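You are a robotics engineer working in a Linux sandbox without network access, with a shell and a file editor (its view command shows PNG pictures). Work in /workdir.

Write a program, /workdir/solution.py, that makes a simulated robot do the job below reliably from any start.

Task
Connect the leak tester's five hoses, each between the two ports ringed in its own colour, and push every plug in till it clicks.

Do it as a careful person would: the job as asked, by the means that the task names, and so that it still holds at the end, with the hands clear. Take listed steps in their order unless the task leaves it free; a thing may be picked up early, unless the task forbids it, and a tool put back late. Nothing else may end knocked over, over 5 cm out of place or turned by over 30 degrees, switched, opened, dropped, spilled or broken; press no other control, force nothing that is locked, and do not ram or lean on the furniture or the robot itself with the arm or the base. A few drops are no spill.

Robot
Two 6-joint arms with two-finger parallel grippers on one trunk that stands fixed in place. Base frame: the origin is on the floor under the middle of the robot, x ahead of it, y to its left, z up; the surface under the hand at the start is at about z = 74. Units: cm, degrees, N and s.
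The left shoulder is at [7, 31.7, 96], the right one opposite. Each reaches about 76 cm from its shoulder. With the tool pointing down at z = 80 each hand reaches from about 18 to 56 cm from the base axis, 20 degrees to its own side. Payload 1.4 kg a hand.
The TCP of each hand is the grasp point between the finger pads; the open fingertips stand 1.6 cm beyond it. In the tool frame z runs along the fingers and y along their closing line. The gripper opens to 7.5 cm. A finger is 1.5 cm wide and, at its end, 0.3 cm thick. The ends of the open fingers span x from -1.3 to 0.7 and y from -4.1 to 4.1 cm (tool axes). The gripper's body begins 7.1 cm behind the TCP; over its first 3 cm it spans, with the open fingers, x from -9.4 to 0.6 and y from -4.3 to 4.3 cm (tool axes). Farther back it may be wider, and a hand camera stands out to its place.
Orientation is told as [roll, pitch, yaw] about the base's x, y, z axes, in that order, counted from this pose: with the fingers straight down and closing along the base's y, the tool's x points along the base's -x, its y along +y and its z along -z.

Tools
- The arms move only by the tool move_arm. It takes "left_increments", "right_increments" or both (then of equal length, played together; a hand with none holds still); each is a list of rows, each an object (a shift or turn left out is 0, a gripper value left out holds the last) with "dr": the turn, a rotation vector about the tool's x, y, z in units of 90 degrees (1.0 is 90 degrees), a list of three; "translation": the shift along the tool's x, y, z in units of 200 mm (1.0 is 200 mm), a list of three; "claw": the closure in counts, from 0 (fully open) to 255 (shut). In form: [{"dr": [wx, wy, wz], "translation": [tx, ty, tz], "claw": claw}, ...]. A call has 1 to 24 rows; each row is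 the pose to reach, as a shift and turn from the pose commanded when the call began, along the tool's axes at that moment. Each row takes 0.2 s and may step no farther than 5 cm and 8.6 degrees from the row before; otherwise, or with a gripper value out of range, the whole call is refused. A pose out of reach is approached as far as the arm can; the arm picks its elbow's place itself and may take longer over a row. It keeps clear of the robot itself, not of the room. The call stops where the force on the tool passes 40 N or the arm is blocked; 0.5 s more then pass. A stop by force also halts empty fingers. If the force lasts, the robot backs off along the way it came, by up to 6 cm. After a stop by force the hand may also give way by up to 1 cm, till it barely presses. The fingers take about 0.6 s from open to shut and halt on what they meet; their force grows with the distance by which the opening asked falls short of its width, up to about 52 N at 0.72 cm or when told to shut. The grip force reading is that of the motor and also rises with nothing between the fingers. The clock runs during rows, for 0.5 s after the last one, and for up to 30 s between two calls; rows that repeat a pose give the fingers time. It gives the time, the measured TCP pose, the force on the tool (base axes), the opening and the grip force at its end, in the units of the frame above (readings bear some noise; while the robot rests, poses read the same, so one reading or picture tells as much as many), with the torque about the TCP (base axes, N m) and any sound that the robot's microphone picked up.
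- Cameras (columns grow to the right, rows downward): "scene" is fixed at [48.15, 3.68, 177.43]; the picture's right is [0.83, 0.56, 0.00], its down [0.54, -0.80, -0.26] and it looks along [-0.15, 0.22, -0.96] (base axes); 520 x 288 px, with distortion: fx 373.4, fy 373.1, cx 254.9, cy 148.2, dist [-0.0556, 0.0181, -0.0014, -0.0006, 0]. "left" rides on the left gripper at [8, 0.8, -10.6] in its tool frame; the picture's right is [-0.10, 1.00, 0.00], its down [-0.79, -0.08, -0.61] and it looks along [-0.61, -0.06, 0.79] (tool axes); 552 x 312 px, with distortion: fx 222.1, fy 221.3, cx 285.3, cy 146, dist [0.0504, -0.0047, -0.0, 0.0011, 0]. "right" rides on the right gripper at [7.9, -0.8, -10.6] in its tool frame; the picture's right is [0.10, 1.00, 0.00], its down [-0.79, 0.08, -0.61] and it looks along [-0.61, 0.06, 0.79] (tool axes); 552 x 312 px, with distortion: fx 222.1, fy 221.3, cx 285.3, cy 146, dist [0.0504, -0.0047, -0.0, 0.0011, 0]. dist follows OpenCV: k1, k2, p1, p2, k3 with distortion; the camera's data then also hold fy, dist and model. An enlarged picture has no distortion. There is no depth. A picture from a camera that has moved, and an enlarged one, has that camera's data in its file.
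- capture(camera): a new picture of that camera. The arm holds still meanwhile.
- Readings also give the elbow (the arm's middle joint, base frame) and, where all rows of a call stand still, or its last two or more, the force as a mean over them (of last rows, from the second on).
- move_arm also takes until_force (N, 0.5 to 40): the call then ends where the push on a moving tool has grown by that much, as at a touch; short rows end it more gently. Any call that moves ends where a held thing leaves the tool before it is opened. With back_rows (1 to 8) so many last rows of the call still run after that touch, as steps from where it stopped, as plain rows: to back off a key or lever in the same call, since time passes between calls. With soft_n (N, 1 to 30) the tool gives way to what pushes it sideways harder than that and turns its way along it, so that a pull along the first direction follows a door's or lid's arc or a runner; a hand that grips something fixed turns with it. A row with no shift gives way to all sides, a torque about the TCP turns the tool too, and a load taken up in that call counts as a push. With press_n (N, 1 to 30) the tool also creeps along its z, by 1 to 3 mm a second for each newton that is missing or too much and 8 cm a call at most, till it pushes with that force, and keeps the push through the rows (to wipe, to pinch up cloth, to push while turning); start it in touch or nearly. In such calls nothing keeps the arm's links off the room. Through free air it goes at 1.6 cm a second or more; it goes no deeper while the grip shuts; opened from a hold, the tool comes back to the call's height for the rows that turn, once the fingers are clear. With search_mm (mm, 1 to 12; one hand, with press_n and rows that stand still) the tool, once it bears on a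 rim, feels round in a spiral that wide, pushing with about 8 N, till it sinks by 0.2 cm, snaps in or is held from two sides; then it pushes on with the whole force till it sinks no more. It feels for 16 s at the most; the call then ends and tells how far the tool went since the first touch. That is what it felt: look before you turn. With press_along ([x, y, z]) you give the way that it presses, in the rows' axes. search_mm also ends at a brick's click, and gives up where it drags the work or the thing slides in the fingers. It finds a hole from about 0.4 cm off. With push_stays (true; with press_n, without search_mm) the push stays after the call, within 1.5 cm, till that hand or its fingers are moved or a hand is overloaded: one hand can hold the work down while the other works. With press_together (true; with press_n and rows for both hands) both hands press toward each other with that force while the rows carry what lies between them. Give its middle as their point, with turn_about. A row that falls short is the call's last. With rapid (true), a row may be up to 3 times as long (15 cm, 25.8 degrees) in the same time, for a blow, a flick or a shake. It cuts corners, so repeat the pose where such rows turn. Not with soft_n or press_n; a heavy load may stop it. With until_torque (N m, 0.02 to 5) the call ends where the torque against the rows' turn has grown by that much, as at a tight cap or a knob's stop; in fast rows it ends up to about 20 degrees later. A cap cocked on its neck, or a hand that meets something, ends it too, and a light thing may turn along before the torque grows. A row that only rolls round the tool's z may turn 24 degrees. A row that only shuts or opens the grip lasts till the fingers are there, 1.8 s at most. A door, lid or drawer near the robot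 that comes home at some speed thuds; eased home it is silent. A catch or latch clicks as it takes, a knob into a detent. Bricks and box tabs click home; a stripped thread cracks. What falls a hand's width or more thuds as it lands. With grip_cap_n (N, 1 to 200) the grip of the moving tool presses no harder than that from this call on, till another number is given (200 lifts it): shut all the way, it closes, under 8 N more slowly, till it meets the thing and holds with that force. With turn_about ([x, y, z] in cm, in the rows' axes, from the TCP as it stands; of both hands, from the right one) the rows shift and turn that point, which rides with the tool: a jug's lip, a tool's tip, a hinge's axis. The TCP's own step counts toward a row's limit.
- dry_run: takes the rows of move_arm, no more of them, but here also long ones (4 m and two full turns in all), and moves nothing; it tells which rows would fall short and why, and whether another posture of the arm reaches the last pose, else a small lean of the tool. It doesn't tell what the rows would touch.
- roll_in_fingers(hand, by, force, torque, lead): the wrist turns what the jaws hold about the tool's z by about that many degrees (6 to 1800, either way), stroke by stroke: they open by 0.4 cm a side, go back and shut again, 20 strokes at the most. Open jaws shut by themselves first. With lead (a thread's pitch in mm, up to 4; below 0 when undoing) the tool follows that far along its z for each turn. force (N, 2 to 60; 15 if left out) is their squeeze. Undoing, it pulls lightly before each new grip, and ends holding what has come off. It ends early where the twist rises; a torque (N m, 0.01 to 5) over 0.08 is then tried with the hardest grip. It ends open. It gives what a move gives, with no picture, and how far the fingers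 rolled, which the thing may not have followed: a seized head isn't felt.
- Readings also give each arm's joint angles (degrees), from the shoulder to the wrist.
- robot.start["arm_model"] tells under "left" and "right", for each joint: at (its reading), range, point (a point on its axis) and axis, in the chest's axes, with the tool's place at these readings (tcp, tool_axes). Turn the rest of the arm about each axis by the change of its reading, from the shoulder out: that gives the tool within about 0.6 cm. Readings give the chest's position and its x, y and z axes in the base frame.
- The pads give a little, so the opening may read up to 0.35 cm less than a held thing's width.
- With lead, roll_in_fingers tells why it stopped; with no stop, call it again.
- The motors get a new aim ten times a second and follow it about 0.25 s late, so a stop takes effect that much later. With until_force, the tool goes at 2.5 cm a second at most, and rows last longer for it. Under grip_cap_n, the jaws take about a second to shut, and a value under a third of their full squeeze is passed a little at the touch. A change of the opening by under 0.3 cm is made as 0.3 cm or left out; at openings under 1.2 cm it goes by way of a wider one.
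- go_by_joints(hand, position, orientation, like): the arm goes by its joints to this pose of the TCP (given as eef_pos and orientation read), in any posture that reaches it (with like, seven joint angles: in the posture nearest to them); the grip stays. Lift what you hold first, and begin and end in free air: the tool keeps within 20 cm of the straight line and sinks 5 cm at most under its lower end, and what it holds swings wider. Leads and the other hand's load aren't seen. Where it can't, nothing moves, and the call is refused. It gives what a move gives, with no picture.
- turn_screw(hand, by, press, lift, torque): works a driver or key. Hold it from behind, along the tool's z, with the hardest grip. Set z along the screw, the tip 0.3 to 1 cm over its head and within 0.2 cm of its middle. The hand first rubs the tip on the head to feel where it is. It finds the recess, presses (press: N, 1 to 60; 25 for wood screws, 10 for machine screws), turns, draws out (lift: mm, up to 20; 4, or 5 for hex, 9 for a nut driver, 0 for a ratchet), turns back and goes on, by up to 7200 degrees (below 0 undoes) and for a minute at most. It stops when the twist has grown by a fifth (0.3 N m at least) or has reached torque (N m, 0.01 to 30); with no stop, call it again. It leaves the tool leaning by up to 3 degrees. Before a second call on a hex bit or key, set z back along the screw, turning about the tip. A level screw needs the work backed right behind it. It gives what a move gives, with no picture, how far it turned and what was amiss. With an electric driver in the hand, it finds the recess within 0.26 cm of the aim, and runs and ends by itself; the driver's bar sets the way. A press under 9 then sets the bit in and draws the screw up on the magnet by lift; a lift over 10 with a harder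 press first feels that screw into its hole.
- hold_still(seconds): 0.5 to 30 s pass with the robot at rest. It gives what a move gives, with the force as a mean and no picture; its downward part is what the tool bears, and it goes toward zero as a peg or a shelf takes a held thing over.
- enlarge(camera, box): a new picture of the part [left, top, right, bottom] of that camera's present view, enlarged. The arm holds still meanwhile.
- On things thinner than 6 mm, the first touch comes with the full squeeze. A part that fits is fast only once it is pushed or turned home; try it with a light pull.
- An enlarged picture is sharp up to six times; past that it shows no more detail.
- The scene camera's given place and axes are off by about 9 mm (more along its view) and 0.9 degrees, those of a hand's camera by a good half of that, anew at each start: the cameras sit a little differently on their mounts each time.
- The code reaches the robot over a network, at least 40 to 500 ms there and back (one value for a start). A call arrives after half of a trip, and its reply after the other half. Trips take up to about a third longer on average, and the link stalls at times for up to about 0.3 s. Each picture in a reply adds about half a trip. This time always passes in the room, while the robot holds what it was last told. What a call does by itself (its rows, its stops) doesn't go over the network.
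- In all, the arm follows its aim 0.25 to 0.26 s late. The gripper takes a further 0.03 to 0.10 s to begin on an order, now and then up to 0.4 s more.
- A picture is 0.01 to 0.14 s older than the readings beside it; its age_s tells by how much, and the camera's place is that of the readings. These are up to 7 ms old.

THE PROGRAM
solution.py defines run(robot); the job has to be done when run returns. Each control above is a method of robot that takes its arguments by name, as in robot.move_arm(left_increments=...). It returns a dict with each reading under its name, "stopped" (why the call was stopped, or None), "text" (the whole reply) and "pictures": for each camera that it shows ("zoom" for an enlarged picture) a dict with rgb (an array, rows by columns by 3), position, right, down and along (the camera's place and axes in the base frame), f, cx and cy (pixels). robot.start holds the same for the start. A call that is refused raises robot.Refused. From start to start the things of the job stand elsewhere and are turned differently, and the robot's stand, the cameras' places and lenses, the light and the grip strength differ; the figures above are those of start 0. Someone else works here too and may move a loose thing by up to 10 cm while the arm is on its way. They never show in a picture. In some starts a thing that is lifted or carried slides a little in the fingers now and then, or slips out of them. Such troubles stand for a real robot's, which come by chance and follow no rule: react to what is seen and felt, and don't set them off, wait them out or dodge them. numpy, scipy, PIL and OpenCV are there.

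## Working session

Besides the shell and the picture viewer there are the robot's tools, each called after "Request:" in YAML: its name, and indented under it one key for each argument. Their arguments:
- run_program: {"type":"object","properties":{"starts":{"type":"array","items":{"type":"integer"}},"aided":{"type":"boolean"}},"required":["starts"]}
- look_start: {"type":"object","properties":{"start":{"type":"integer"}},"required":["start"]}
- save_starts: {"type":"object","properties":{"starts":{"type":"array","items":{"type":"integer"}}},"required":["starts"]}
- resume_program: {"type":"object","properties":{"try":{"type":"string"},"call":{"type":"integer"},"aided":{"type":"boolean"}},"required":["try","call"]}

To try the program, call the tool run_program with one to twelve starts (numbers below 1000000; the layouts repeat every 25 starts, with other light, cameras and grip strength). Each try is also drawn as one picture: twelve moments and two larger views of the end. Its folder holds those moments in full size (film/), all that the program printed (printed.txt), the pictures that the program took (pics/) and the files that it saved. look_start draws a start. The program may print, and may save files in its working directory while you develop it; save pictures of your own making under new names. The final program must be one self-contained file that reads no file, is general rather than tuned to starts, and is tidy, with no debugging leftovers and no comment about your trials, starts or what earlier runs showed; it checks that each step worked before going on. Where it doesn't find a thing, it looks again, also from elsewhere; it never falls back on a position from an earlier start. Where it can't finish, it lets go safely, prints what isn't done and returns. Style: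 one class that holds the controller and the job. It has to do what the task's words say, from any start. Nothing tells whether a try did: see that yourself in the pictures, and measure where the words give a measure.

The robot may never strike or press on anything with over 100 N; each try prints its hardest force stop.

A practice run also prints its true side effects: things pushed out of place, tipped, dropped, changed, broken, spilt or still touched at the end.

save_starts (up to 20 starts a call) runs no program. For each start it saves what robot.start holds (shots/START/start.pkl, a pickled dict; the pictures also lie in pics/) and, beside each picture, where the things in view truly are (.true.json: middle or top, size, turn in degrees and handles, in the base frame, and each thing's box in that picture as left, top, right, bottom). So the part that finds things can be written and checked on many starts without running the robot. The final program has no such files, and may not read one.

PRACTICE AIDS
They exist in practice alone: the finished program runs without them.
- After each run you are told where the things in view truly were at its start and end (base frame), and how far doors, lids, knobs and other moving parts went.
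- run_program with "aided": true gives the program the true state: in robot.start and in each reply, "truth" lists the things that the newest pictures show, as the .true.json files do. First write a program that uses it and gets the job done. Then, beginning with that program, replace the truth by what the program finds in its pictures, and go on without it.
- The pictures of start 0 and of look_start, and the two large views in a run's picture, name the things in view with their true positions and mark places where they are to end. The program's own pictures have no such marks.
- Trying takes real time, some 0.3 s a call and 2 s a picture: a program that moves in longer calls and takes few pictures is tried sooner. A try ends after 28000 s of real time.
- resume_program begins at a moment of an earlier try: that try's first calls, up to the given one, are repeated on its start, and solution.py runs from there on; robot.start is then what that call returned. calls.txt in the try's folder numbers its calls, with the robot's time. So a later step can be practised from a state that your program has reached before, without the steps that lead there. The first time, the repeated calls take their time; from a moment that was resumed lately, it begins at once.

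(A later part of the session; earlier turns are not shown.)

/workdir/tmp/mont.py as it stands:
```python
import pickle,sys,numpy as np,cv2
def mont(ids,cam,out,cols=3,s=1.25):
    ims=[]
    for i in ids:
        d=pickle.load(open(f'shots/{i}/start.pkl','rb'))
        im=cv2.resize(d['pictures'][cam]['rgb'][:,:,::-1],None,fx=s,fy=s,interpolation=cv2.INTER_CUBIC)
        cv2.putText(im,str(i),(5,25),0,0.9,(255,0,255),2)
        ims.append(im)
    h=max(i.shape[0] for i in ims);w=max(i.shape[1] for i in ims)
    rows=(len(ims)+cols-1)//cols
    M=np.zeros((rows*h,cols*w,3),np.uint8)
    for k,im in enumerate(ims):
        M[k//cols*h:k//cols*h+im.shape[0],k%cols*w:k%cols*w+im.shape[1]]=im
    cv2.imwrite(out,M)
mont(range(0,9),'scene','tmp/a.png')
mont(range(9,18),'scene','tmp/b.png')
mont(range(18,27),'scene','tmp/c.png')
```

```bash
cd /workdir; cat > tmp/tr2.py <<'E'
import json,pickle,numpy as np
for i in range(40):
    for cam in ['scene','left','right']:
        f=0
        for t in json.load(open(f'shots/{i}/pics/000_{cam}.true.json'))['things']:
            if t['name']=='leak tester':
                print(i,cam,t);f=1
        if f:break
E
python3 tmp/tr2.py
cat >> tmp/mont.py <<'E'
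mont(range(0,12),'left','tmp/a.png',s=1.15)
mont([8,11,18,20,33,36],'right','tmp/b.png',s=1.15)
E
python3 tmp/mont.py
```

```text
2 scene {'name': 'leak tester', 'centre': [35.2, 33.7, 76.8], 'size': [40.0, 23.6, 5.6], 'yaw': -90.0, 'tilt': 0, 'foot_top_z': [74.0, 79.6], 'box': [217, 174, 357, 261]}
3 scene {'name': 'leak tester', 'centre': [33.8, 35.5, 76.8], 'size': [40.0, 23.6, 5.6], 'yaw': -96.0, 'tilt': 0, 'foot_top_z': [74.0, 79.6], 'box': [207, 165, 367, 256]}
5 scene {'name': 'leak tester', 'centre': [28.2, 36.2, 76.8], 'size': [40.0, 23.6, 5.6], 'yaw': -85.0, 'tilt': 0, 'foot_top_z': [74.0, 79.6], 'box': [240, 164, 379, 268]}
6 scene {'name': 'leak tester', 'centre': [31.0, 39.4, 76.8], 'size': [40.0, 23.6, 5.6], 'yaw': -91.0, 'tilt': 0, 'foot_top_z': [74.0, 79.6], 'box': [201, 140, 352, 272]}
8 scene {'name': 'leak tester', 'centre': [42.6, -28.1, 76.9], 'size': [40.0, 23.6, 5.6], 'yaw': -90.0, 'tilt': 0, 'foot_top_z': [74.0, 79.7], 'box': [189, 104, 269, 215]}
10 scene {'name': 'leak tester', 'centre': [27.6, 38.2, 76.8], 'size': [40.0, 23.6, 5.6], 'yaw': -87.0, 'tilt': 0, 'foot_top_z': [74.0, 79.6], 'box': [205, 143, 350, 268]}
12 scene {'name': 'leak tester', 'centre': [34.7, 35.2, 76.8], 'size': [40.0, 23.6, 5.6], 'yaw': -93.0, 'tilt': 0, 'foot_top_z': [74.0, 79.6], 'box': [198, 170, 372, 265]}
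18 scene {'name': 'leak tester', 'centre': [43.7, -28.6, 76.8], 'size': [40.0, 23.6, 5.6], 'yaw': -93.0, 'tilt': 0, 'foot_top_z': [74.0, 79.6], 'box': [156, 132, 298, 237]}
19 scene {'name': 'leak tester', 'centre': [27.3, 33.5, 76.8], 'size': [40.0, 23.6, 5.6], 'yaw': -93.0, 'tilt': 0, 'foot_top_z': [74.0, 79.6], 'box': [238, 139, 364, 247]}
21 scene {'name': 'leak tester', 'centre': [28.3, 36.6, 76.8], 'size': [40.0, 23.6, 5.6], 'yaw': -94.0, 'tilt': 0, 'foot_top_z': [74.0, 79.6], 'box': [222, 157, 364, 268]}
23 scene {'name': 'leak tester', 'centre': [32.7, 35.7, 76.8], 'size': [40.0, 23.6, 5.6], 'yaw': -85.0, 'tilt': 0, 'foot_top_z': [74.0, 79.6], 'box': [245, 148, 354, 225]}
24 scene {'name': 'leak tester', 'centre': [25.7, 35.4, 76.8], 'size': [40.0, 23.6, 5.6], 'yaw': -86.0, 'tilt': 0, 'foot_top_z': [74.0, 79.6], 'box': [266, 147, 374, 216]}
25 scene {'name': 'leak tester', 'centre': [26.7, 34.2, 76.9], 'size': [40.0, 23.6, 5.6], 'yaw': -91.0, 'tilt': 0, 'foot_top_z': [74.0, 79.8], 'box': [194, 51, 321, 189]}
26 scene {'name': 'leak tester', 'centre': [36.1, 31.9, 76.8], 'size': [40.0, 23.6, 5.6], 'yaw': -94.0, 'tilt': 0, 'foot_top_z': [74.0, 79.6], 'box': [235, 148, 345, 218]}
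30 scene {'name': 'leak tester', 'centre': [28.2, 36.2, 76.8], 'size': [40.0, 23.6, 5.6], 'yaw': -85.0, 'tilt': 0, 'foot_top_z': [74.0, 79.6], 'box': [226, 169, 378, 267]}
32 scene {'name': 'leak tester', 'centre': [34.4, 35.2, 76.8], 'size': [40.0, 23.6, 5.6], 'yaw': -87.0, 'tilt': 0, 'foot_top_z': [74.0, 79.6], 'box': [161, 158, 316, 266]}
33 scene {'name': 'leak tester', 'centre': [42.6, -28.1, 76.9], 'size': [40.0, 23.6, 5.6], 'yaw': -90.0, 'tilt': 0, 'foot_top_z': [74.0, 79.7], 'box': [188, 95, 280, 209]}
36 scene {'name': 'leak tester', 'centre': [43.4, -28.6, 76.9], 'size': [40.0, 23.6, 5.6], 'yaw': -83.0, 'tilt': 0, 'foot_top_z': [74.0, 79.8], 'box': [143, 148, 319, 233]}
38 scene {'name': 'leak tester', 'centre': [34.5, 36.7, 76.8], 'size': [40.0, 23.6, 5.6], 'yaw': -90.0, 'tilt': 0, 'foot_top_z': [74.0, 79.6], 'box': [198, 73, 308, 178]}
```

View /workdir/tmp/a.png

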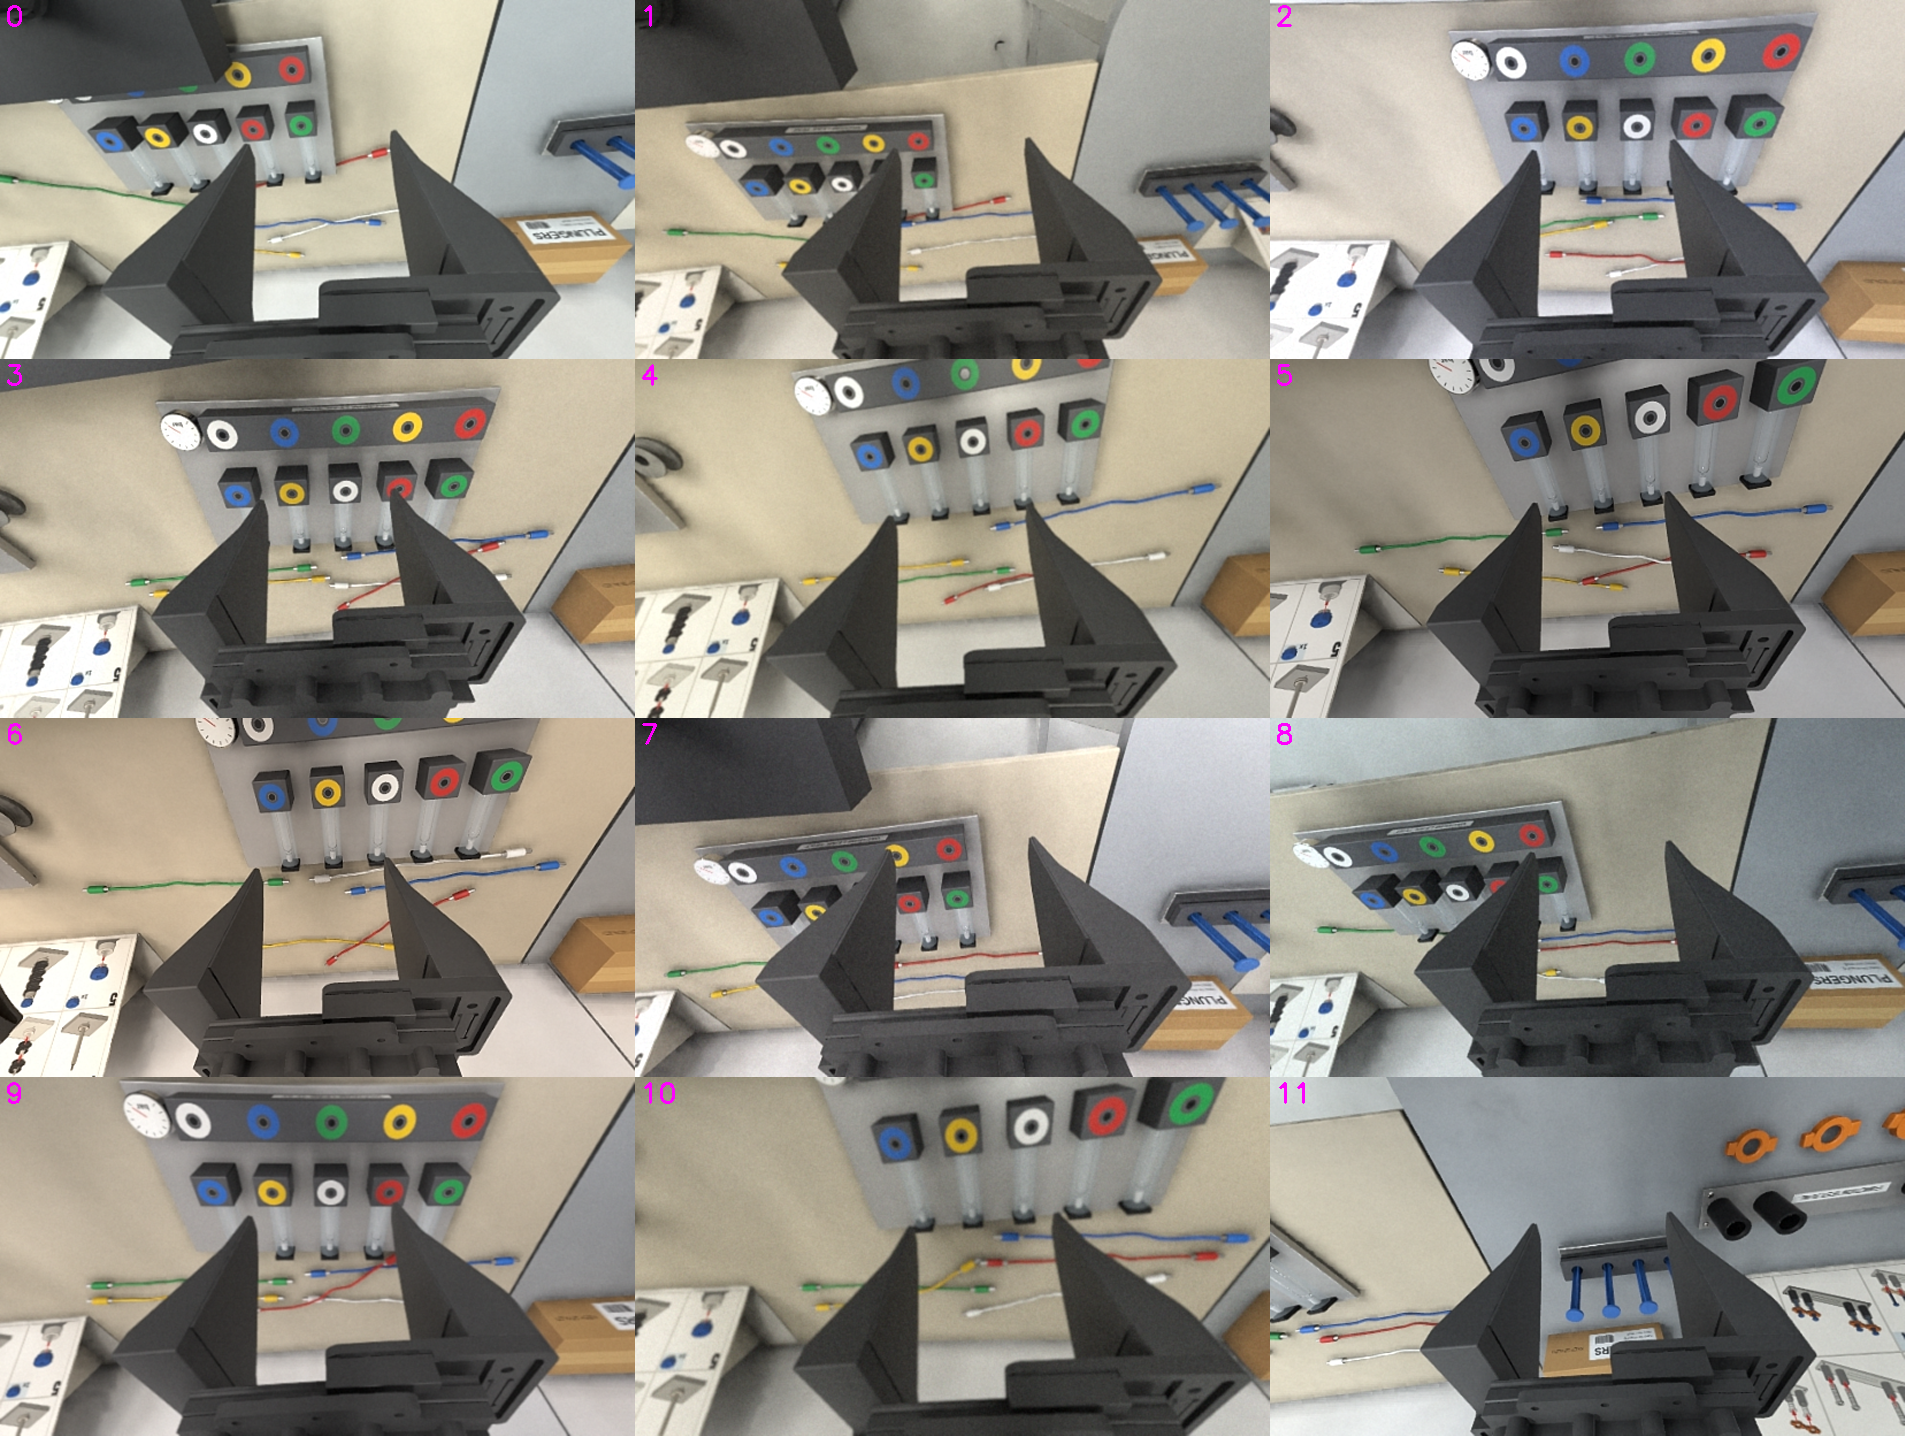

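View /workdir/tmp/b.png

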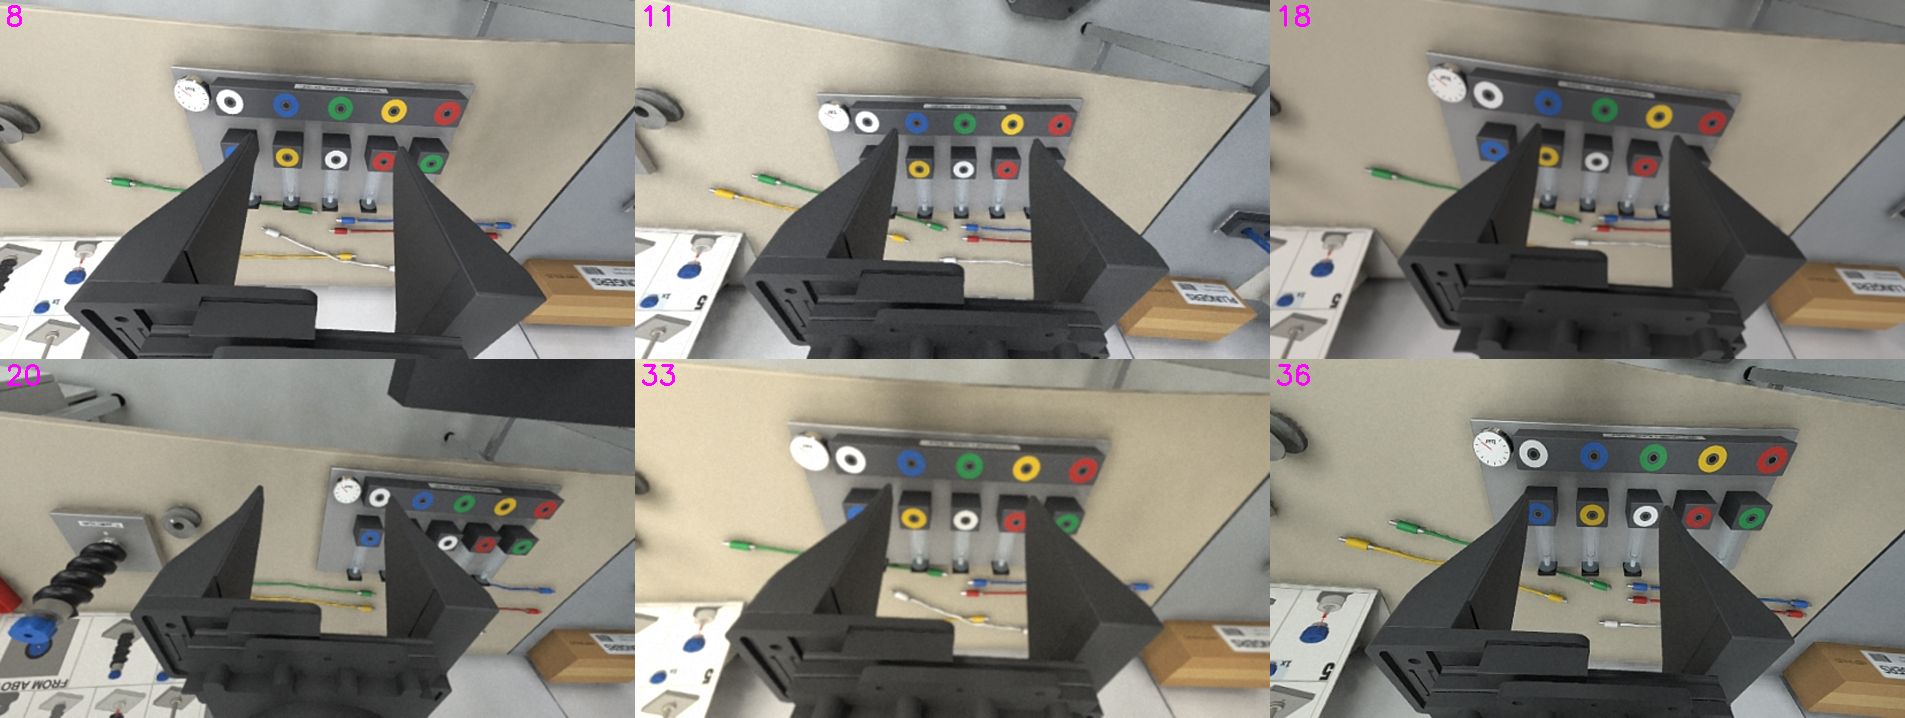

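View /workdir/runs/002_start1/pics/000_scene.png

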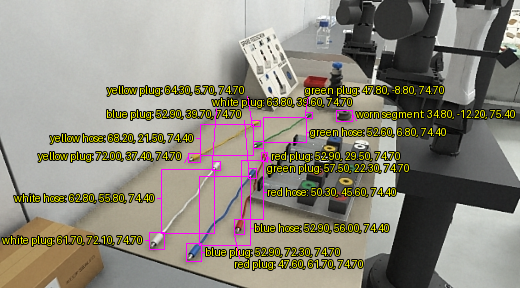

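```bash
cd /workdir; mkdir -p dev; cat > dev/lib0.py <<'E'
import numpy as np, time, pickle, cv2
from scipy.spatial.transform import Rotation as Rot
np.set_printoptions(precision=2, suppress=True, linewidth=160)
DOWN = np.diag([-1., 1., -1.])
def rot(v): return Rot.from_rotvec(np.radians(v)).as_matrix()
def rvec(R): return np.degrees(Rot.from_matrix(R).as_rotvec())
def rpy(o): return Rot.from_euler('xyz', o, degrees=True).as_matrix() @ DOWN
def to_rpy(R): return Rot.from_matrix(R @ DOWN).as_euler('xyz', degrees=True)
class X:
    def __init__(s, robot, hand='left'):
        s.r = robot; s.h = hand; s.last = robot.start; s.log = []; s.claw = 0
        s.cp, s.cR = s.pose()
    def pose(s): return np.array(s.last[s.h + '_eef_pos'], float), rpy(s.last[s.h + '_orientation'])
    def rec(s, tag, r):
        if s.h + '_eef_pos' in r: s.last = r
        s.log.append((tag, r, s.cp.copy(), s.cR.copy()))
        return r
    def show(s, tag, t0=None):
        p, R = s.pose(); r = s.last; h = s.h
        print(tag, 'clk', r['clock'], 'p', p, 'err', p - s.cp, 'rerr', rvec(R @ s.cR.T), 'F', r[h + '_ft_force'], 'op', r[h + '_opening'], r[h+'_gripper_force'], 'q', r[h + '_joint angles'], r['stopped'], list(r.get('pictures', {})), '' if t0 is None else round(time.time() - t0, 1))
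    def go(s, p=None, R=None, claw=None, step=3., astep=8., hold=0, tag='go', **kw):
        p = s.cp if p is None else np.array(p, float); R = s.cR if R is None else R
        if claw is not None: s.claw = claw
        while True:
            t0 = time.time()
            d = s.cR.T @ (p - s.cp); w = rvec(s.cR.T @ R)
            n = max(1, int(np.ceil(max(np.linalg.norm(d) / step, np.linalg.norm(w) / astep))))
            m = min(n, 24 - hold)
            fr = [(i + 1) / n for i in range(m)] + [m / n] * hold
            rows = [dict(dr=list(w * f / 90), translation=list(d * f / 20), claw=int(s.claw)) for f in fr]
            r = s.r.move_arm(**{s.h + '_increments': rows}, **kw)
            s.cp = s.cp + s.cR @ d * m / n; s.cR = s.cR @ rot(w * m / n)
            s.rec(tag, r); s.show(tag, t0)
            if r['stopped']:
                print(r['text']); s.cp, s.cR = s.pose(); return r
            if m == n: return r
    def cap(s, cam=None, tag='cap'):
        t0 = time.time(); r = s.rec(tag, s.r.capture(camera=cam or s.h)); print(tag, round(time.time() - t0, 1)); return r
    def zoom(s, box, cam=None, tag='zoom'):
        t0 = time.time(); r = s.rec(tag, s.r.enlarge(camera=cam or s.h, box=[int(b) for b in box])); print(tag, r['pictures']['zoom']['rgb'].shape, round(time.time() - t0, 1)); return r
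    def save(s): pickle.dump(s.log, open('log.pkl', 'wb'))
def proj(pic, P):
    d = np.asarray(P, float) - pic['position']
    x, y, z = d @ pic['right'], d @ pic['down'], d @ pic['along']
    return np.array([pic['cx'] + pic['f'] * x / z, pic['cy'] + pic['f'] * y / z])
E
cat dev/lib0.py > solution.py; cat >> solution.py <<'E'
def run(robot):
    x = X(robot)
    print(dir(robot))
    r = x.go([30, 33, 92], rpy([0, 0, 0])); print(r['text']); print(r.keys())
    r = x.cap(); print(r['text']); print(r.keys()); print(r.get('truth'))
    r = x.zoom([138, 0, 414, 156]); print(r['text']); print({k: v for k, v in r['pictures']['zoom'].items() if k != 'rgb'})
    x.zoom([0, 0, 552, 312])
    x.go([27, 33, 84], rpy([0, 0, 0]))
    x.cap()
    x.zoom([230, 80, 350, 200])
    x.go([50.5, 60, 80], rpy([0, 0, -90]))
    x.cap()
    x.zoom([200, 60, 400, 260])
    x.zoom([0,0,520,288], 'scene')
    x.zoom([250,0,450,200], 'scene')
    x.save()
E
```

```text
(no output)
```

Request:
run_program:
  starts: [2]
  aided: true

```text
start 2: the program ran to its end; ended at 9 s after 12 calls; force stops 0; side effects: none; picture: runs/004_start2/film.png
truly, at the start (base frame, cm): blue hose middle [51.1, 45.2, 74.4]; blue plug middle [51.8, 61.5, 74.7], turned 178.0 degrees; blue plug middle [50.6, 28.9, 74.7], turned -1.0 degrees; red hose middle [67.5, 36.1, 74.7]; red plug middle [69.6, 52.3, 74.7], turned -13.0 degrees; red plug middle [66.6, 19.8, 74.7], turned -179.0 degrees; white hose middle [67.7, 47.8, 74.4]; white plug middle [61.8, 63.1, 74.7], turned 19.0 degrees; white plug middle [73.5, 32.6, 74.7], turned -159.0 degrees; green hose middle [57.2, 23.4, 74.4]; green plug middle [54.6, 39.5, 74.7], turned 4.0 degrees; green plug middle [61.8, 7.8, 74.7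], turned -159.0 degrees; yellow hose middle [61.9, 14.9, 74.4]; yellow plug middle [56.8, 30.4, 74.7], turned -162.0 degrees; yellow plug middle [67.6, -0.4, 74.7], turned 20.0 degrees; leak tester middle [35.2, 33.7, 76.8], turned -90.0 degrees
truly, at the end (base frame, cm): blue hose middle [51.1, 45.2, 74.4]; blue plug middle [51.8, 61.5, 74.7], turned 178.0 degrees; blue plug middle [50.6, 28.9, 74.7], turned -1.0 degrees; red hose middle [67.5, 36.1, 74.7]; red plug middle [69.6, 52.3, 74.7], turned -13.0 degrees; red plug middle [66.6, 19.8, 74.7], turned -179.0 degrees; white hose middle [67.7, 47.8, 74.4]; white plug middle [61.8, 63.1, 74.7], turned 19.0 degrees; green hose middle [57.2, 23.4, 74.4]; green plug middle [54.6, 39.5, 74.7], turned 4.0 degrees; green plug middle [61.8, 7.8, 74.7], turned -159.0 degrees; yellow hose middle [61.9, 14.9, 74.4]; yellow plug middle [67.6, -0.4, 74.7], turned 20.0 degrees; worn segment middle [34.8, -17.2, 75.4], turned -55.0 degrees; plunger middle [45.8, 87.3, 80.7], turned -30.0 degrees; leak tester middle [35.2, 33.7, 76.8], turned -90.0 degrees
6, 22.1, 74.7], [66.6, 22.1, 74.7], [69.1, 50.1, 74.7]], 'top_z': 75.0}, {'name': 'red plug', 'centre': [69.6, 52.3, 74.7], 'size': [1.4, 1.4, 4.6], 'yaw': -13.0, 'tilt': 90, 'foot_top_z': [73.7, 75.7]}, {'name': 'red plug', 'centre': [66.6, 19.8, 74.7], 'size': [1.4, 1.4, 4.6], 'yaw': -179.0, 'tilt': 90, 'foot_top_z': [73.7, 75.7]}, {'name': 'white hose', 'centre': [67.7, 47.8, 74.4], 'corners': [[62.6, 60.9, 74.7], [62.6, 60.9, 74.7], [72.7, 34.8, 74.7], [72.7, 34.8, 74.7]], 'top_z': 74.7}, {'name': 'white plug', 'centre': [61.8, 63.1, 74.7], 'size': [1.4, 1.4, 4.6], 'yaw': 19.0, 'tilt': 90, 'foot_top_z': [73.9, 75.5]}, {'name': 'white plug', 'centre': [73.5, 32.6, 74.7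], 'size': [1.4, 1.4, 4.6], 'yaw': -159.0, 'tilt': 90, 'foot_top_z': [73.9, 75.5]}, {'name': 'green hose', 'centre': [57.2, 23.4, 74.4], 'corners': [[54.8, 37.2, 74.7], [54.8, 37.2, 74.7], [61.0, 10.0, 74.7], [61.0, 10.0, 74.7]], 'top_z': 74.7}, {'name': 'green plug', 'centre': [54.6, 39.5, 74.7], 'size': [1.4, 1.4, 4.6], 'yaw': 4.0, 'tilt': 90, 'foot_top_z': [73.9, 75.5]}, {'name': 'green plug', 'centre': [61.8, 7.8, 74.7], 'size': [1.4, 1.4, 4.6], 'yaw': -159.0, 'tilt': 90, 'foot_top_z': [73.9, 75.5]}, {'name': 'yellow hose', 'centre': [61.9, 14.9, 74.4], 'corners': [[57.5, 28.2, 74.7], [57.5, 28.2, 74.7], [66.8, 1.7, 74.7], [66.8, 1.7, 74.7]], 'top_z': 74.7}, {'name': 'yellow plug', 'centre': [56.8, 30.4, 74.7], 'size': [1.4, 1.4, 4.6], 'yaw': -162.0, 'tilt': 90, 'foot_top_z': [73.7, 75.7]}, {'name': 'yellow plug', 'centre': [67.6, -0.4, 74.7], 'size': [1.4, 1.4, 4.6], 'yaw': 20.0, 'tilt': 90, 'foot_top_z': [73.7, 75.7]}, {'name': 'leak tester', 'centre': [35.2, 33.7, 76.8], 'size': [40.0, 23.6, 5.6], 'yaw': -90.0, 'tilt': 0, 'foot_top_z': [74.0, 79.6]}]
zoom (315, 552, 3) 1.3
2.04 times; it has an f, cx and cy of its own
{'position': array([ 22.03,  33.54, 102.89]), 'right': array([0.1, 1. , 0. ]), 'down': array([ 0.78, -0.08,  0.62]), 'along': array([ 0.62, -0.06, -0.78]), 'f': 452.2, 'cx': 294.4, 'cy': 293.2, 'age_s': 0.034}
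zoom (315, 552, 3) 1.0
go clk 3.4 p [27.26 32.89 84.36] err [ 0.26 -0.11  0.36] rerr [ 0.1 -0.6  0.1] F [0.4, 0.4, 0.8] op 7.5 0.0 q [-6.4, 5.4, 0.0, 131.6, 42.4, 90.0, -6.3] None [] 1.4
cap 1.1
zoom (315, 552, 3) 0.9
go clk 7.2 p [50.19 59.55 80.54] err [-0.31 -0.45  0.54] rerr [ 0.31 -0.59  2.2 ] F [-2.9, -1.1, 0.1] op 7.5 0.1 q [-29.6, 63.8, 0.0, 47.0, 68.5, 90.0, -117.4] None [] 4.3
cap 1.6
zoom (315, 552, 3) 0.9
zoom (289, 520, 3) 1.1
zoom (289, 520, 3) 1.1
```

```bash
cd /workdir; ls -R runs/004_start2; cut -c1-700 runs/004_start2/printed.txt | head -60; cat runs/004_start2/calls.txt | cut -c1-200
```

```text
runs/004_start2:
calls.txt
film
film.png
log.pkl
pics
printed.txt
solution.py

runs/004_start2/film:
00_0s.png
01_0s.png
02_0s.png
03_7s.png
04_7s.png
05_7s.png
06_7s.png
07_7s.png
08_7s.png
09_9s.png
10_9s.png
11_9s.png

runs/004_start2/pics:
000_left.json
000_left.png
000_right.json
000_right.png
000_scene.json
000_scene.png
002_left.json
002_left.png
003_zoom.json
003_zoom.png
004_zoom.json
004_zoom.png
006_left.json
006_left.png
007_zoom.json
007_zoom.png
010_left.json
010_left.png
011_zoom.json
011_zoom.png
012_zoom.json
012_zoom.png
013_zoom.json
013_zoom.png
['Refused', '__class__', '__delattr__', '__dict__', '__dir__', '__doc__', '__eq__', '__firstlineno__', '__format__', '__ge__', '__getattr__', '__getattribute__', '__getstate__', '__gt__', '__hash__', '__init__', '__init_subclass__', '__le__', '__lt__', '__module__', '__ne__', '__new__', '__reduce__', '__reduce_ex__', '__repr__', '__setattr__', '__sizeof__', '__static_attributes__', '__str__', '__subclasshook__', '__weakref__', '_answer', '_n', 'start']
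go clk 1.1 p [30.04 32.81 92.35] err [ 0.04 -0.19  0.35] rerr [ 0.1 -0.9  0. ] F [0.0, -0.4, 1.3] op 7.5 0.0 q [-5.6, 3.6, 0.0, 113.6, 61.8, 90.0, -5.6] None [] 1.2
clock: 1.1
left_eef_pos: [30.04, 32.81, 92.35]
left_orientation: [0.1, -0.9, 0.0]
left_ft_force: [0.0, -0.4, 1.3]
left_wrist_torque: [-0.01, -0.02, 0.0]
left_opening: 7.5
left_gripper_force: 0.0
left_joint angles: [-5.6, 3.6, 0.0, 113.6, 61.8, 90.0, -5.6]
left_elbow: [9.7, 30.39, 122.3]
right_eef_pos: [27.23, 0.48, 97.12]
right_orientation: [0.6, 0.0, 0.2]
right_ft_force: [0.4, -0.6, 0.2]
right_wrist_torque: [-0.01, -0.03, 0.02]
right_opening: 7.5
right_gripper_force: 0.1
right_joint angles: [49.8, 28.2, 0.0, 71.2, 80.1, 89.6, 49.6]
right_elbow: [15.41, -18.89, 119.31]
left joints allow a turn about the tool's z of: [120.0, -130.0]
chest position: [-0.01, -0.01, 96.0]
chest axes: [[1.0, 0.0, 0.0], [0.0, 1.0, 0.0], [0.0, 0.0, 1.0]]
dict_keys(['stopped', 'text', 'clock', 'left_eef_pos', 'left_orientation', 'left_ft_force', 'left_wrist_torque', 'left_opening', 'left_gripper_force', 'left_joint angles', 'left_elbow', 'right_eef_pos', 'right_orientation', 'right_ft_force', 'right_wrist_torque', 'right_opening', 'right_gripper_force', 'right_joint angles', 'right_elbow', "left joints allow a turn about the tool's z of", 'chest position', 'chest axes', 'truth', 'pictures'])
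cap 1.3
taken
dict_keys(['stopped', 'text', 'taken', 'truth', 'pictures'])
[{'name': 'blue hose', 'centre': [51.1, 45.2, 74.4], 'corners': [[51.7, 59.2, 74.7], [50.6, 31.2, 74.7], [50.6, 31.2, 74.7], [51.7, 59.2, 74.7]], 'top_z': 74.7}, {'name': 'blue plug', 'centre': [51.8, 61.5, 74.7], 'size': [1.4, 1.4, 4.6], 'yaw': 178.0, 'tilt': 90, 'foot_top_z': [73.9, 75.5]}, {'name': 'blue plug', 'centre': [50.6, 28.9, 74.7], 'size': [1.4, 1.4, 4.6], 'yaw': -1.0, 'tilt': 90, 'foot_top_z': [73.9, 75.5]}, {'name': 'red hose', 'centre': [67.5, 36.1, 74.7], 'corners': [[69.1, 50.1, 74.7], [66.6, 22.1, 74.7], [66.6, 22.1, 74.7], [69.1, 50.1, 74.7]], 'top_z': 75.0}, {'name': 'red plug', 'centre': [69.6, 52.3, 74.7], 'size': [1.4, 1.4, 4.6], 'yaw': -13.0, 'tilt': 90, 'foot_top_z':
zoom (315, 552, 3) 1.3
2.04 times; it has an f, cx and cy of its own
{'position': array([ 22.03,  33.54, 102.89]), 'right': array([0.1, 1. , 0. ]), 'down': array([ 0.78, -0.08,  0.62]), 'along': array([ 0.62, -0.06, -0.78]), 'f': 452.2, 'cx': 294.4, 'cy': 293.2, 'age_s': 0.034}
zoom (315, 552, 3) 1.0
go clk 3.4 p [27.26 32.89 84.36] err [ 0.26 -0.11  0.36] rerr [ 0.1 -0.6  0.1] F [0.4, 0.4, 0.8] op 7.5 0.0 q [-6.4, 5.4, 0.0, 131.6, 42.4, 90.0, -6.3] None [] 1.4
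cap 1.1
zoom (315, 552, 3) 0.9
go clk 7.2 p [50.19 59.55 80.54] err [-0.31 -0.45  0.54] rerr [ 0.31 -0.59  2.2 ] F [-2.9, -1.1, 0.1] op 7.5 0.1 q [-29.6, 63.8, 0.0, 47.0, 68.5, 90.0, -117.4] None [] 4.3
cap 1.6
zoom (315, 552, 3) 0.9
zoom (289, 520, 3) 1.1
zoom (289, 520, 3) 1.1
1 1.1 s move_arm
2 1.3 s capture
3 1.7 s enlarge
4 2.0 s enlarge
5 3.4 s move_arm
6 3.6 s capture
7 3.8 s enlarge
8 7.2 s move_arm
9 7.5 s capture
10 7.8 s enlarge
11 8.1 s enlarge
12 8.4 s enlarge
```

View /workdir/runs/004_start2/film.png

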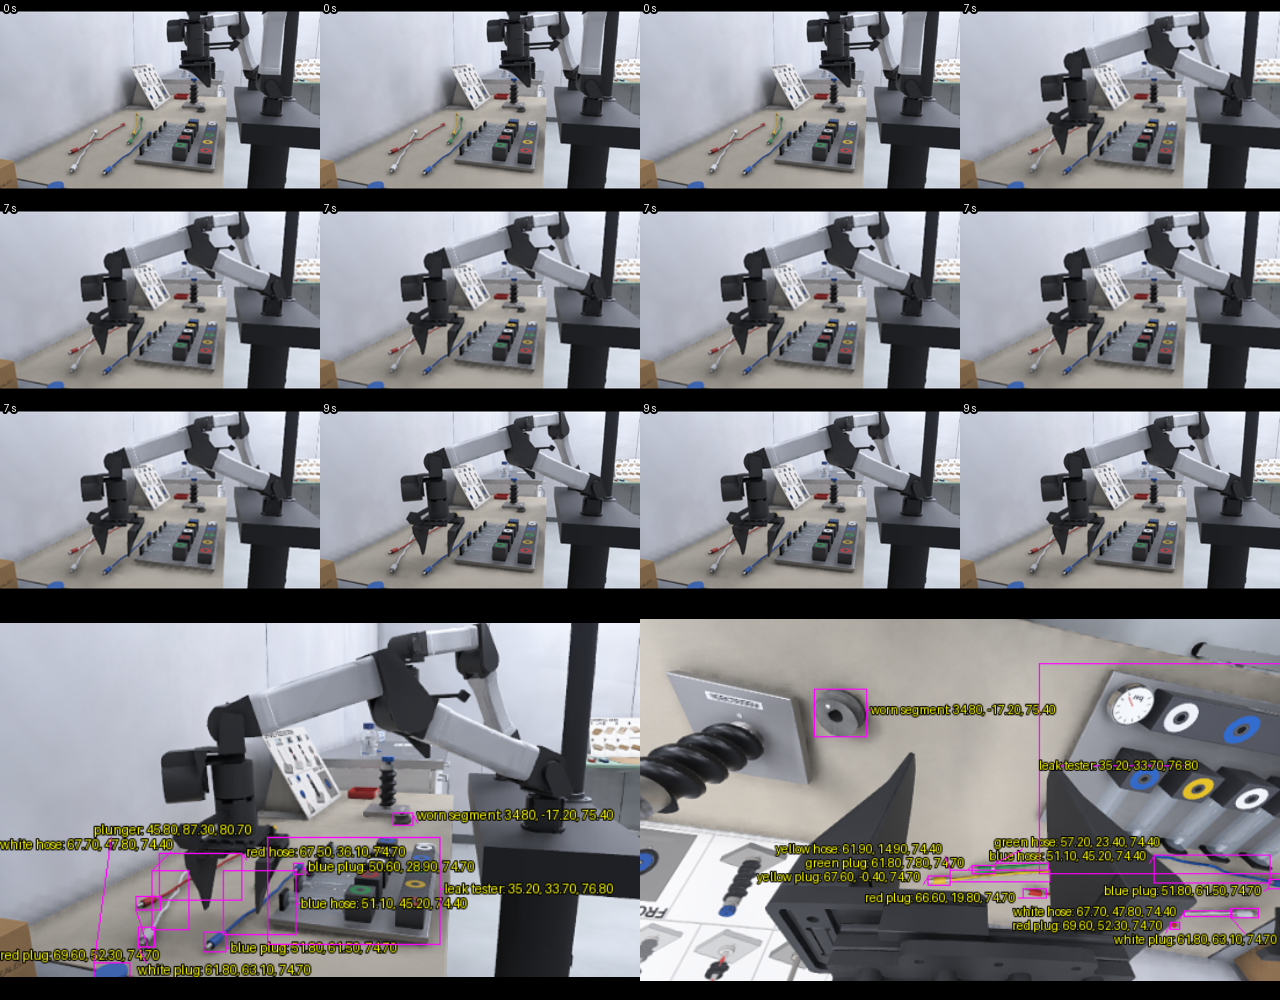

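```bash
cd /workdir; cat > dev/m.py <<'E'
import sys,glob,cv2,numpy as np,os
# usage: m.py out cols scale files...
out,cols,s=sys.argv[1],int(sys.argv[2]),float(sys.argv[3])
ims=[]
for f in sys.argv[4:]:
    im=cv2.imread(f)
    im=cv2.resize(im,None,fx=s,fy=s,interpolation=cv2.INTER_CUBIC if s>1 else cv2.INTER_AREA)
    cv2.putText(im,os.path.basename(f)[:-4],(3,14),0,0.5,(255,0,255),1,cv2.LINE_AA)
    ims.append(im)
h=max(i.shape[0] for i in ims);w=max(i.shape[1] for i in ims)
rows=(len(ims)+cols-1)//cols
M=np.zeros((rows*h,cols*w,3),np.uint8)
for k,im in enumerate(ims):
    M[k//cols*h:k//cols*h+im.shape[0],k%cols*w:k%cols*w+im.shape[1]]=im
cv2.imwrite(out,M)
E
cd runs/004_start2/pics; python3 ../../../dev/m.py /workdir/tmp/a.png 3 1.15 002*png 003*png 004*png 006*png 007*png 010*png 011*png 012*png 013*png
```

```text
(no output)
```

View /workdir/tmp/a.png

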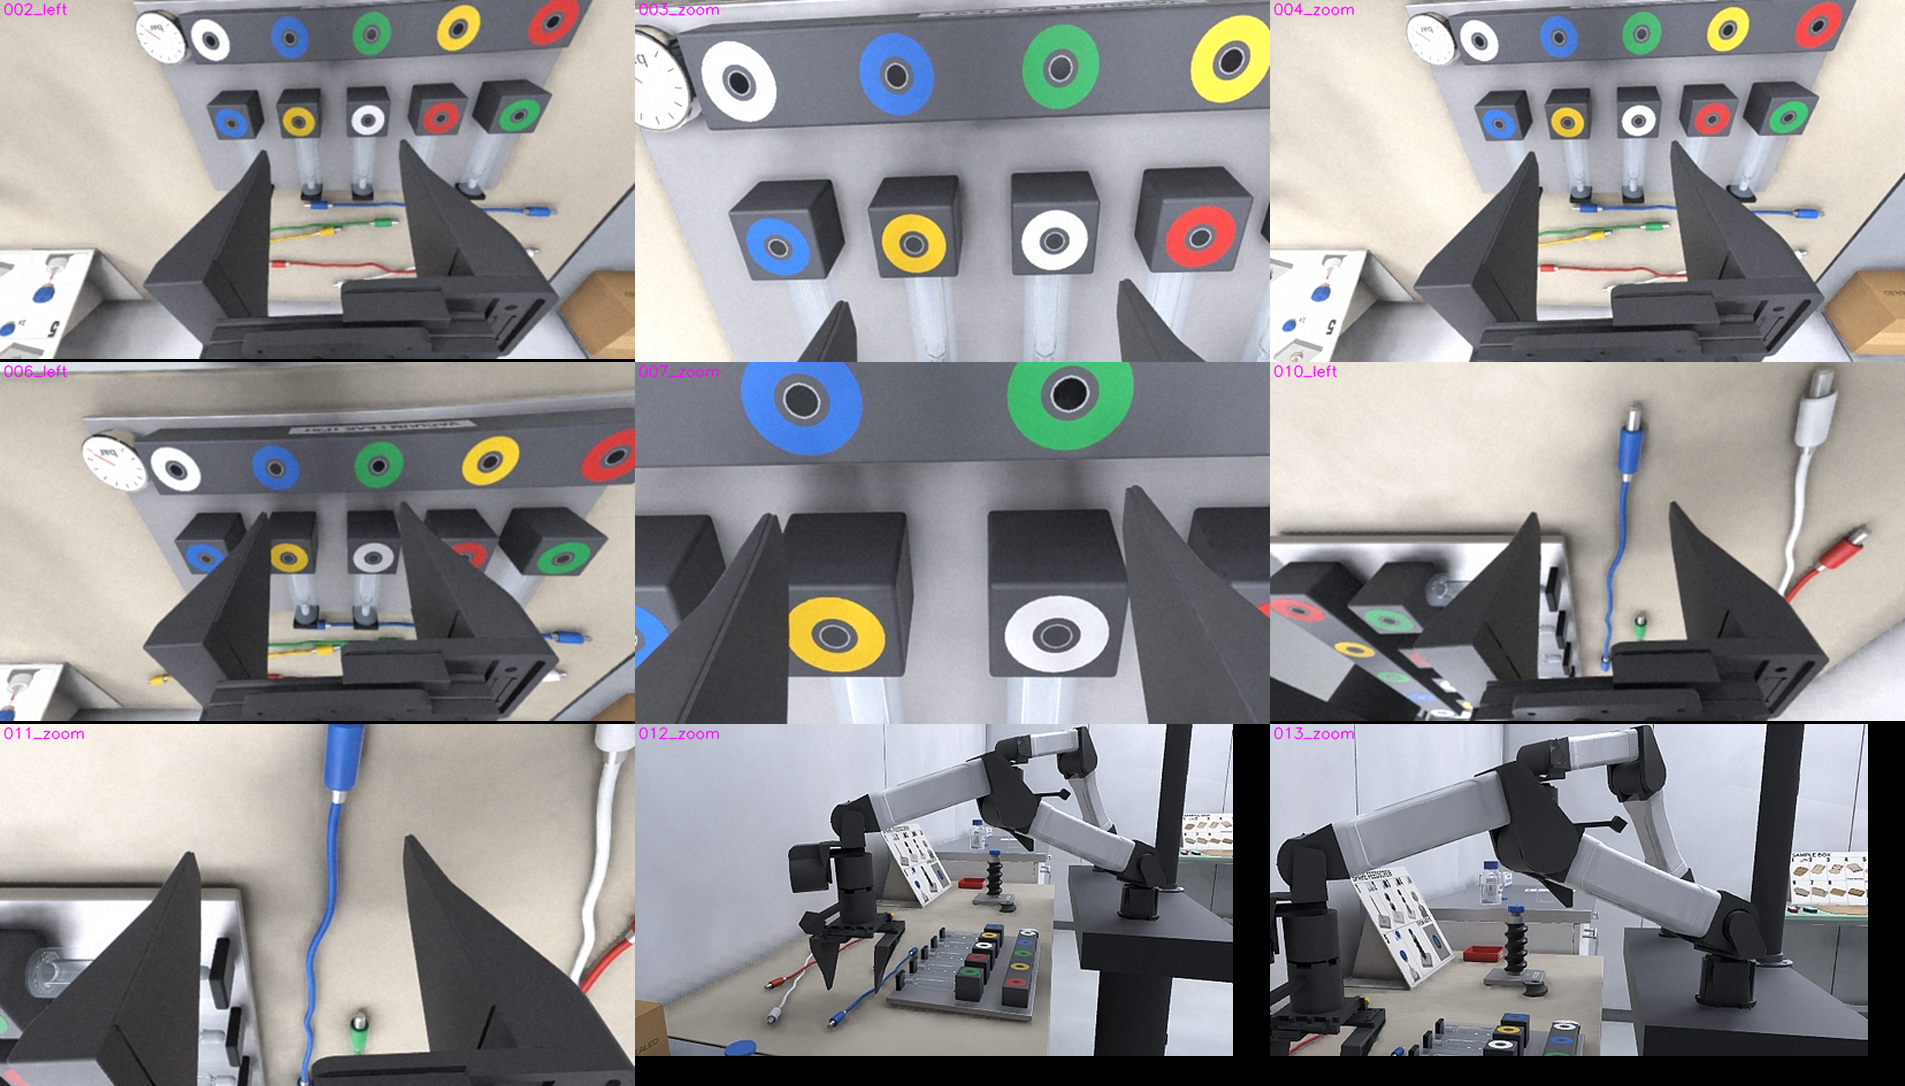

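```bash
cd /workdir; cat dev/lib0.py > solution.py; cat >> solution.py <<'E'
def run(robot):
    ys = [t['centre'][1] for t in robot.start['truth'] if 'plug' in t['name']]
    hand = 'left' if np.mean(ys) > 5 else 'right'
    x = X(robot, hand)
    x.log.append(('start', robot.start, x.cp, x.cR))
    c = np.array([33, 35, 0.]) if hand == 'left' else np.array([43, -28, 0.])
    P = [([-2, 0, 96], [0, 0, 0]), ([-2, 0, 90], [0, 0, 0]), ([-2, 10, 88], [0, 0, 0]), ([-2, -10, 88], [0, 0, 0]),
         ([-2, 0, 90], [0, 0, 0]), ([-5, 0, 86], [0, 0, 0]), ([2, 0, 92], [0, 20, 0]), ([0, 0, 90], [0, 0, 45]), ([0, 0, 90], [0, 0, 90]), ([0, 0, 90], [25, 0, 90]),
         ([0, 0, 90], [0, -20, 90]), ([10, 0, 90], [0, 0, 90]), ([20, 0, 90], [0, 0, 90]), ([16, -15, 90], [0, 0, 90]),([10, -10, 90], [0, -25, 90]),
         ([0, 0, 92], [0, 0, 0]), ([0, 0, 90], [0, 0, -45]), ([0, 0, 90], [0, 0, -90]), ([0, 0, 90], [-25, 0, -90]), ([0, 0, 90], [0, -20, -90]),
         ([10, 0, 90], [0, 0, -90]), ([20, 0, 90], [0, 0, -90]), ([16, 15, 90], [0, 0, -90]), ([10, 10, 90], [0, -25, -90]), ([-2, 0, 90], [0, 0, 0]), ([-2, 0, 96], [0, 0, 0])]
    for p, o in P:
        x.go(c + p, rpy(o), hold=2)
        x.zoom([0, 0, 552, 312])
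    x.save()
E
```

```text
(no output)
```

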